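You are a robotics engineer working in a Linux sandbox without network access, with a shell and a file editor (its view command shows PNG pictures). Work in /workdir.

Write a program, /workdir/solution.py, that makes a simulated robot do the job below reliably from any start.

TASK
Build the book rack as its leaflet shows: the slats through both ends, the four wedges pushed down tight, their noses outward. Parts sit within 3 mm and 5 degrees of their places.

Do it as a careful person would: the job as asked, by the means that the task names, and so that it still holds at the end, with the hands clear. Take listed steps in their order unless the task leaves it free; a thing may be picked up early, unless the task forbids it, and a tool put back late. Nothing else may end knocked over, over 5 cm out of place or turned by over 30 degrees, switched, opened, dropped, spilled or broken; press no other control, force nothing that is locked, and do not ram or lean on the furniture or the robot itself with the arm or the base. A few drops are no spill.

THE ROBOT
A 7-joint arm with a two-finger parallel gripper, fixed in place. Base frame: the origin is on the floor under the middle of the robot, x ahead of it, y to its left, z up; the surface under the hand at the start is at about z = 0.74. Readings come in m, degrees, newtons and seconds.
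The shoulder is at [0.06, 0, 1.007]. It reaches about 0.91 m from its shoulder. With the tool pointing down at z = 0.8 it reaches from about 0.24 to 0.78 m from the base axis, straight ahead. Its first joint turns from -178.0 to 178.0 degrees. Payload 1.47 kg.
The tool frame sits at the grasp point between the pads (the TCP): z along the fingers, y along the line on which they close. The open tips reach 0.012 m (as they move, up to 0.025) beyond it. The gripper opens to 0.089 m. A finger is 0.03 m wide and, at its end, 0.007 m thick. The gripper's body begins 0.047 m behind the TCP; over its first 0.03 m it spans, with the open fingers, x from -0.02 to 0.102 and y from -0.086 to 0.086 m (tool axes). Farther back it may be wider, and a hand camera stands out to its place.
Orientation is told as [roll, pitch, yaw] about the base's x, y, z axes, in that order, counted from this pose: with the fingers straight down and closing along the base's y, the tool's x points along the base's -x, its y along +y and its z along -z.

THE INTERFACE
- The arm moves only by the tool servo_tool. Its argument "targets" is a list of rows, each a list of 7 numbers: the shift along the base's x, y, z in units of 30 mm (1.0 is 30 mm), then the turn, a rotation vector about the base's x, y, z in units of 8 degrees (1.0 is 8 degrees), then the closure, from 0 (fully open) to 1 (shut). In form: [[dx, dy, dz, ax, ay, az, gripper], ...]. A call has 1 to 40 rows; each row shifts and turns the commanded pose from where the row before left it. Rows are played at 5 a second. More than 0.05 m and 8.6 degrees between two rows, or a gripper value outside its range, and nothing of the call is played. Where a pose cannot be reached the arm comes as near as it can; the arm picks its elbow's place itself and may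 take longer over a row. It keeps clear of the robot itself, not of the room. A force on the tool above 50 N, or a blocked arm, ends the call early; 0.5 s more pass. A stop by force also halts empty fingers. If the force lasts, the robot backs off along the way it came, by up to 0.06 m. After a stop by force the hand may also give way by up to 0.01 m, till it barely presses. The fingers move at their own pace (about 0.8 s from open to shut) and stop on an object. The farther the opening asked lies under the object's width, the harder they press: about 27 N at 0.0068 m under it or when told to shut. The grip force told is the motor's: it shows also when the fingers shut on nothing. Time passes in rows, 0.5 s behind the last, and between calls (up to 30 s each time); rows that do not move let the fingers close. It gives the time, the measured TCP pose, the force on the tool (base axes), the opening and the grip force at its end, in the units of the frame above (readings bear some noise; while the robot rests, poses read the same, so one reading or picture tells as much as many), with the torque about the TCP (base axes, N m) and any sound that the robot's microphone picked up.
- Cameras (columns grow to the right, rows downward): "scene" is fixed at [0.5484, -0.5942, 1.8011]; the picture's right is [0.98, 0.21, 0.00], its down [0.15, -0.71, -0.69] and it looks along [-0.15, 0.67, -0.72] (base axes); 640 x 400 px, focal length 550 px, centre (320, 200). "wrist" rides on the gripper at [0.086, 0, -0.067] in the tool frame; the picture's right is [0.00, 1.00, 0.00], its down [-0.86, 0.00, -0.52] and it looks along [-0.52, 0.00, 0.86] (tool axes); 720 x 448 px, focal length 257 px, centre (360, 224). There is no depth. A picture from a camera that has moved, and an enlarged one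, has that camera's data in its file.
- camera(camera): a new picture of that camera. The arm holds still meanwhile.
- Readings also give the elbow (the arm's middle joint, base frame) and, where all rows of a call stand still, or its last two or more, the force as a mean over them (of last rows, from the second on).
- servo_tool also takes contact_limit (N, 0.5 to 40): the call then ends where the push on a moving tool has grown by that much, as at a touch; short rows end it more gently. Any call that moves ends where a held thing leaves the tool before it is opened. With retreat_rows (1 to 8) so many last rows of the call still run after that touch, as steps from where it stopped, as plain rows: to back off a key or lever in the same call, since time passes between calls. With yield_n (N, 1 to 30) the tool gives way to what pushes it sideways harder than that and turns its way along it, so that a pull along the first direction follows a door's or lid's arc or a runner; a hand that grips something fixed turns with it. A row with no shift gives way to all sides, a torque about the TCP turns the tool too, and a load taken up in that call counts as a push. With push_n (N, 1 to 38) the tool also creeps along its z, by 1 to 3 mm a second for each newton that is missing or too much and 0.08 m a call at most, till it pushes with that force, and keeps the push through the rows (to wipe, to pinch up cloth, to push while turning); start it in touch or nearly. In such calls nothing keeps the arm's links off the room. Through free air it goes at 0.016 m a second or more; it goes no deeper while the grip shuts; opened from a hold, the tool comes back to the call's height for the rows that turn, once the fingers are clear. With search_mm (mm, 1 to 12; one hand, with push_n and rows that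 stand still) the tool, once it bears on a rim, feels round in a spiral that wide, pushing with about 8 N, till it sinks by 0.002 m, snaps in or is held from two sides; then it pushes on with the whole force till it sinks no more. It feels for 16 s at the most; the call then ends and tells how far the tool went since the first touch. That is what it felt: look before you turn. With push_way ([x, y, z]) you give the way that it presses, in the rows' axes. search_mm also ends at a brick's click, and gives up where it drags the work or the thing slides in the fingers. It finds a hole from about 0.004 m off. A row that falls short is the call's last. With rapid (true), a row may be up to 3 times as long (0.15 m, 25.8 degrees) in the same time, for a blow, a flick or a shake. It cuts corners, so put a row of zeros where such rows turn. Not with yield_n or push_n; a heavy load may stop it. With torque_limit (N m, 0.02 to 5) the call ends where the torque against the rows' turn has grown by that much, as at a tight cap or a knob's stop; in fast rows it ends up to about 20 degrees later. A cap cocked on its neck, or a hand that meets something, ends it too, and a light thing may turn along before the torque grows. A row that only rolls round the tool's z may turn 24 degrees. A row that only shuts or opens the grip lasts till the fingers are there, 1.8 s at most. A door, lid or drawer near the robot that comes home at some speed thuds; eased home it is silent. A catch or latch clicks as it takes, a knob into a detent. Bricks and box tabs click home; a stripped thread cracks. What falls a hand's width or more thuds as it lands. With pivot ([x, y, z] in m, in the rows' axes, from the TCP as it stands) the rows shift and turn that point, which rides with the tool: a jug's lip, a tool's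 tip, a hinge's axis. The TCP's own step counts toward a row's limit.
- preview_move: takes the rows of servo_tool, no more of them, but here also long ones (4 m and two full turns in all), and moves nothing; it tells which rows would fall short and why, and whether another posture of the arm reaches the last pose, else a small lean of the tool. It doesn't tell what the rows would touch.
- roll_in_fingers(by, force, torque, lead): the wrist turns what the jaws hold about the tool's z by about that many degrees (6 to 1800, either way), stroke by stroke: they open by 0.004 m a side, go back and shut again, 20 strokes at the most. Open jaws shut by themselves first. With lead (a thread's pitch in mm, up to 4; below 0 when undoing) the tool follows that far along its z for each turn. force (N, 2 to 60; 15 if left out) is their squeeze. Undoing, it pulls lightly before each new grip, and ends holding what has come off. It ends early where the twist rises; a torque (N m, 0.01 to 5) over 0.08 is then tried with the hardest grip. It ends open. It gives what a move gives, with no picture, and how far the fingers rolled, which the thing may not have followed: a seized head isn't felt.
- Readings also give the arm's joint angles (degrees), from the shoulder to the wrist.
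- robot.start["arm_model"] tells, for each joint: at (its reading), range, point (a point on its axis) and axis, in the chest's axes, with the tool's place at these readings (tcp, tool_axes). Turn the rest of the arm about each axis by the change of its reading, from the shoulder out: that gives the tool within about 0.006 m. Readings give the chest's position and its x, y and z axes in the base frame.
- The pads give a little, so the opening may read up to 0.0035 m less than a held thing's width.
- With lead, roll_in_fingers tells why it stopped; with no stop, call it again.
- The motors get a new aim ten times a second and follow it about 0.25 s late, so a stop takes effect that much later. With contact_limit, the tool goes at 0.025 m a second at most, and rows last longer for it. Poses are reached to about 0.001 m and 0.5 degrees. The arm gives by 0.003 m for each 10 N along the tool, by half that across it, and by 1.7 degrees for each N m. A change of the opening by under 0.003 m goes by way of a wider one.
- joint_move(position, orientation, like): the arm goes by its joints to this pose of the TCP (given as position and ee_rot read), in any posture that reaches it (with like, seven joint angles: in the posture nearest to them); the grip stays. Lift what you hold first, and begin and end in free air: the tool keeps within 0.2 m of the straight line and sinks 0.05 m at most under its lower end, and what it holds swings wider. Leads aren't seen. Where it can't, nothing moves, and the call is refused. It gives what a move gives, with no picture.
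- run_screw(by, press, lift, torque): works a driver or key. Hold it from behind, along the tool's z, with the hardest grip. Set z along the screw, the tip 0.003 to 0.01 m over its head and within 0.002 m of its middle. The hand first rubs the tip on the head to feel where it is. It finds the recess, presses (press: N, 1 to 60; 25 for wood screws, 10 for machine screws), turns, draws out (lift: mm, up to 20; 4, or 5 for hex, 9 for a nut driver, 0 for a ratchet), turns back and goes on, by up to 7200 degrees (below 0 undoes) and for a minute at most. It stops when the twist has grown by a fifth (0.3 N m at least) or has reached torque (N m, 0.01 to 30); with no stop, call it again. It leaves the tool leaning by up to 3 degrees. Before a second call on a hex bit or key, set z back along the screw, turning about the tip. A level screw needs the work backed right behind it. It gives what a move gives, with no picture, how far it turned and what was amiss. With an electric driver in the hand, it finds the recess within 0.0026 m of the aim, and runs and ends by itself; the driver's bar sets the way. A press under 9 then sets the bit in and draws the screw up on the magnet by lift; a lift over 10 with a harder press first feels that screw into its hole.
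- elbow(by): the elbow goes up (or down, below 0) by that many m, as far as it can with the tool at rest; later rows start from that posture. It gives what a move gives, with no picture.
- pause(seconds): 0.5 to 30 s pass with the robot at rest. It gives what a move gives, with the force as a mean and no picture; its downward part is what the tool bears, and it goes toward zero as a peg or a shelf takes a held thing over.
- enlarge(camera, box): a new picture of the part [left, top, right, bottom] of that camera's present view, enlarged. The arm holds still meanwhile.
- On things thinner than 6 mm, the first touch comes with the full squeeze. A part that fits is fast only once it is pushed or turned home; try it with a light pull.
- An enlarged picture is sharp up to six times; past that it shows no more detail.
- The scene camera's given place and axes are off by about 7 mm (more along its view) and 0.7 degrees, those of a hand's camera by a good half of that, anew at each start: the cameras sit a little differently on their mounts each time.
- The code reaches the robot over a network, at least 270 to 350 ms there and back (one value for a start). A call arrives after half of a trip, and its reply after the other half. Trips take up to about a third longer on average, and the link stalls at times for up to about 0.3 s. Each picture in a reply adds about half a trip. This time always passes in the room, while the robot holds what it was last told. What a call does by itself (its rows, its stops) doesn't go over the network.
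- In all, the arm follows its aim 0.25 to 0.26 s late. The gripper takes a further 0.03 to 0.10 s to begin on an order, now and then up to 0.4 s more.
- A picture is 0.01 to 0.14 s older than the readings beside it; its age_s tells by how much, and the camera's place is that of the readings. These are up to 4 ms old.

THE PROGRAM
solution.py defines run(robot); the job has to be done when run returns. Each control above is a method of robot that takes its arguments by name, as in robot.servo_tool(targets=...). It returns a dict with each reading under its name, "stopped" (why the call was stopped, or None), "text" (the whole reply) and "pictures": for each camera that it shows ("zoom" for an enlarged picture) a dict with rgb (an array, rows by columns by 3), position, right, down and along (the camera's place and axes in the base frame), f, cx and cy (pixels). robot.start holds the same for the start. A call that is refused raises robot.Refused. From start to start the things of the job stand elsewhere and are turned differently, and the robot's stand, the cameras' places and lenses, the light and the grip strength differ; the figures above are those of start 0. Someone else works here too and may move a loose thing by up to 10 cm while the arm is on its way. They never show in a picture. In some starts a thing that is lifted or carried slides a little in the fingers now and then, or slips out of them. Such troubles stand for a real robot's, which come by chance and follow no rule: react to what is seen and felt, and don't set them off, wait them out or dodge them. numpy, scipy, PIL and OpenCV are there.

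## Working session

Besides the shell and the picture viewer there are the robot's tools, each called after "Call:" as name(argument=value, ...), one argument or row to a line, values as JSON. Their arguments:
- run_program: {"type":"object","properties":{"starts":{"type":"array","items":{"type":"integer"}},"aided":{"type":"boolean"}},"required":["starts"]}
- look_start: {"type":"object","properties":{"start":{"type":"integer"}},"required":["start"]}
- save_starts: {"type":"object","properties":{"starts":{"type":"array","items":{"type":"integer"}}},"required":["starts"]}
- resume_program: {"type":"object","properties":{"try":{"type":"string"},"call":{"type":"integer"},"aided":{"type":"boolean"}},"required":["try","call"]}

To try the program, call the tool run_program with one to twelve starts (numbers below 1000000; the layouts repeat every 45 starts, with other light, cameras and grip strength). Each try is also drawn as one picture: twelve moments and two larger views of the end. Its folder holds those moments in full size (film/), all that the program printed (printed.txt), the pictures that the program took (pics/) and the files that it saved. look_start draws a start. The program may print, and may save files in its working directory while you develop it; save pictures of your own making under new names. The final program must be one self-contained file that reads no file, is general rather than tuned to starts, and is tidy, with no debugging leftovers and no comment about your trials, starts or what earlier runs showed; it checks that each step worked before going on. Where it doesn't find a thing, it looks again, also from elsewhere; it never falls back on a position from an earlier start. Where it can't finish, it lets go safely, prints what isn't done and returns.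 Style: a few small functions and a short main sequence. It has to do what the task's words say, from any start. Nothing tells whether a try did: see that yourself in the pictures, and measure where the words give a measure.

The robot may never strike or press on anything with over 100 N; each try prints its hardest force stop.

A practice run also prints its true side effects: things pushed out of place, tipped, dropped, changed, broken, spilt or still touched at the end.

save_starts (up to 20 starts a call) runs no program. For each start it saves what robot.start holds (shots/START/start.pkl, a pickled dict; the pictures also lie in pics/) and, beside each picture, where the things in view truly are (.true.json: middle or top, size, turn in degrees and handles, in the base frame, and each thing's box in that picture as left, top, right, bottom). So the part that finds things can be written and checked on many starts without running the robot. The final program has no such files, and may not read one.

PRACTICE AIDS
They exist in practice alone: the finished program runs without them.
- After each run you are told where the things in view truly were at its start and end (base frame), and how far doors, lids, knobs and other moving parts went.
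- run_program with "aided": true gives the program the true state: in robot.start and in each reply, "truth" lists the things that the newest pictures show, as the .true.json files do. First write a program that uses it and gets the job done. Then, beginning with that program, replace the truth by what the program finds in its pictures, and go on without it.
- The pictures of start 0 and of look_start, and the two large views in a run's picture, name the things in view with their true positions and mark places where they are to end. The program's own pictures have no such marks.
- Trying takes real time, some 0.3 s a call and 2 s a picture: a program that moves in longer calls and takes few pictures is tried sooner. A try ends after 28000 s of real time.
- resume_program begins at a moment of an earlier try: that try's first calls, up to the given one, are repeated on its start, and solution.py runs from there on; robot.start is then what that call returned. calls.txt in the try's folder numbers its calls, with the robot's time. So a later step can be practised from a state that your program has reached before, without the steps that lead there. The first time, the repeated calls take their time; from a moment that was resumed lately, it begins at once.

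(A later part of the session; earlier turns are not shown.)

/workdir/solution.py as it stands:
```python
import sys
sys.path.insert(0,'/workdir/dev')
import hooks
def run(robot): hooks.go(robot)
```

Call:
run_program(
  starts=[1,12,13,10],
)

```text
start 1: the program ran to its end; ended at 993 s after 486 calls; force stops 0; side effects: none; picture: runs/032_start1/film.png
truly, at the start (base frame, m): rack end middle [0.177, 0.428, 0.802], turned -74.0 degrees; rack end middle [0.4, 0.445, 0.802], turned -39.0 degrees; slat middle [0.064, 0.661, 0.767], turned 48.0 degrees; slat middle [0.127, 0.604, 0.767], turned 48.0 degrees; wedge middle [0.508, 0.146, 0.782], turned -56.0 degrees; wedge middle [0.553, 0.177, 0.782], turned -56.0 degrees; wedge middle [0.599, 0.207, 0.782], turned -56.0 degrees; wedge middle [0.645, 0.238, 0.782], turned -56.0 degrees; slat board middle [0.096, 0.633, 0.75], turned -42.0 degrees
truly, at the end (base frame, m): rack end middle [0.356, 0.539, 0.802], turned 135.0 degrees; rack end middle [0.48, 0.412, 0.802], turned -45.0 degrees; slat middle [0.395, 0.453, 0.785], turned 135.0 degrees; slat middle [0.441, 0.499, 0.785], turned 135.0 degrees; wedge middle [0.519, 0.42, 0.793], turned -45.0 degrees; wedge middle [0.472, 0.374, 0.793], turned -45.0 degrees; wedge middle [0.317, 0.531, 0.793], turned 135.0 degrees; wedge middle [0.364, 0.577, 0.793], turned 135.0 degrees; book rack leaflet middle [0.513, 0.739, 0.873], turned -32.0 degrees; slat board middle [0.096, 0.633, 0.75], turned -42.0 degrees
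finding the parts: an end is not where it was
the second slat: the slat is not home
the fourth wedge: it slipped out of the fingers
The rack is built.

start 12: the program ran to its end; ended at 854 s after 415 calls; force stops 0; side effects: none; picture: runs/032_start12/film.png
truly, at the start (base frame, m): rack end middle [0.332, 0.421, 0.802], turned 170.0 degrees; rack end middle [0.454, 0.219, 0.811], turned 129.0 degrees; slat middle [0.104, 0.626, 0.767], turned 24.0 degrees; slat middle [0.091, 0.388, 0.751], turned 134.0 degrees; wedge middle [0.482, 0.067, 0.782], turned -50.0 degrees; wedge middle [0.525, 0.102, 0.782], turned -50.0 degrees; wedge middle [0.567, 0.137, 0.782], turned -50.0 degrees; wedge middle [0.609, 0.172, 0.782], turned -50.0 degrees; wedge board middle [0.516, 0.183, 0.759], turned -50.0 degrees
truly, at the end (base frame, m): rack end middle [0.228, 0.415, 0.802], turned 179.0 degrees; rack end middle [0.405, 0.413, 0.802], turned 179.0 degrees; slat middle [0.316, 0.381, 0.785], turned -1.0 degrees; slat middle [0.317, 0.447, 0.785], turned 179.0 degrees; wedge middle [0.206, 0.382, 0.793], turned 179.0 degrees; wedge middle [0.207, 0.448, 0.793], turned 179.0 degrees; wedge middle [0.427, 0.446, 0.793], turned -1.0 degrees; wedge middle [0.427, 0.38, 0.793], turned -1.0 degrees; book rack leaflet middle [0.561, 0.641, 0.873], turned -40.0 degrees; wedge board middle [0.517, 0.184, 0.759], turned -50.0 degrees
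The rack is built.

start 13: the program ran to its end; ended at 945 s after 492 calls; force stops 0; side effects: none; picture: runs/032_start13/film.png
truly, at the start (base frame, m): rack end middle [0.324, 0.29, 0.802], turned 50.0 degrees; rack end middle [0.551, 0.197, 0.807], turned -147.0 degrees; slat middle [0.241, 0.528, 0.755], turned 143.0 degrees; slat middle [0.37, 0.559, 0.752], turned 134.0 degrees; wedge middle [0.648, 0.018, 0.782], turned -35.0 degrees; wedge middle [0.68, 0.063, 0.782], turned -35.0 degrees; wedge middle [0.712, 0.108, 0.782], turned -35.0 degrees; wedge middle [0.743, 0.153, 0.782], turned -35.0 degrees; wedge board middle [0.651, 0.139, 0.759], turned -35.0 degrees
truly, at the end (base frame, m): rack end middle [0.322, 0.321, 0.802], turned 19.0 degrees; rack end middle [0.489, 0.381, 0.802], turned -161.0 degrees; slat middle [0.395, 0.382, 0.785], turned -161.0 degrees; slat middle [0.417, 0.32, 0.785], turned -161.0 degrees; wedge middle [0.312, 0.283, 0.793], turned -161.0 degrees; wedge middle [0.291, 0.345, 0.793], turned -161.0 degrees; wedge middle [0.499, 0.419, 0.793], turned 19.0 degrees; wedge middle [0.521, 0.356, 0.793], turned 19.0 degrees; wedge board middle [0.649, 0.139, 0.759], turned -35.0 degrees; book rack leaflet middle [0.602, 0.685, 0.873], turned -40.0 degrees
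the fourth wedge: the wedge does not go into its hole
The rack is built.

start 10: the program ran to its end; ended at 933 s after 469 calls; force stops 0; side effects: none; picture: runs/032_start10/film.png
truly, at the start (base frame, m): rack end middle [0.386, 0.392, 0.802], turned -146.0 degrees; rack end middle [0.525, 0.254, 0.807], turned -69.0 degrees; slat middle [0.201, 0.665, 0.767], turned 64.0 degrees; slat middle [0.276, 0.627, 0.767], turned 64.0 degrees; wedge middle [0.619, 0.175, 0.782], turned -48.0 degrees; wedge middle [0.659, 0.213, 0.782], turned -48.0 degrees; wedge middle [0.7, 0.25, 0.782], turned -48.0 degrees; wedge middle [0.74, 0.287, 0.782], turned -48.0 degrees; slat board middle [0.239, 0.646, 0.75], turned -26.0 degrees
truly, at the end (base frame, m): rack end middle [0.259, 0.41, 0.802], turned -169.0 degrees; rack end middle [0.433, 0.443, 0.802], turned 11.0 degrees; slat middle [0.352, 0.394, 0.785], turned 11.0 degrees; slat middle [0.34, 0.459, 0.785], turned 11.0 degrees; wedge middle [0.244, 0.374, 0.793], turned -169.0 degrees; wedge middle [0.448, 0.479, 0.793], turned 11.0 degrees; wedge middle [0.461, 0.415, 0.793], turned 11.0 degrees; wedge board middle [0.652, 0.296, 0.759], turned -47.0 degrees; book rack leaflet middle [0.642, 0.734, 0.873], turned -40.0 degrees; slat board middle [0.234, 0.65, 0.75], turned -28.0 degrees
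the first end: an end is not where it was
the second slat: an end is not where it was
The rack is built.
```

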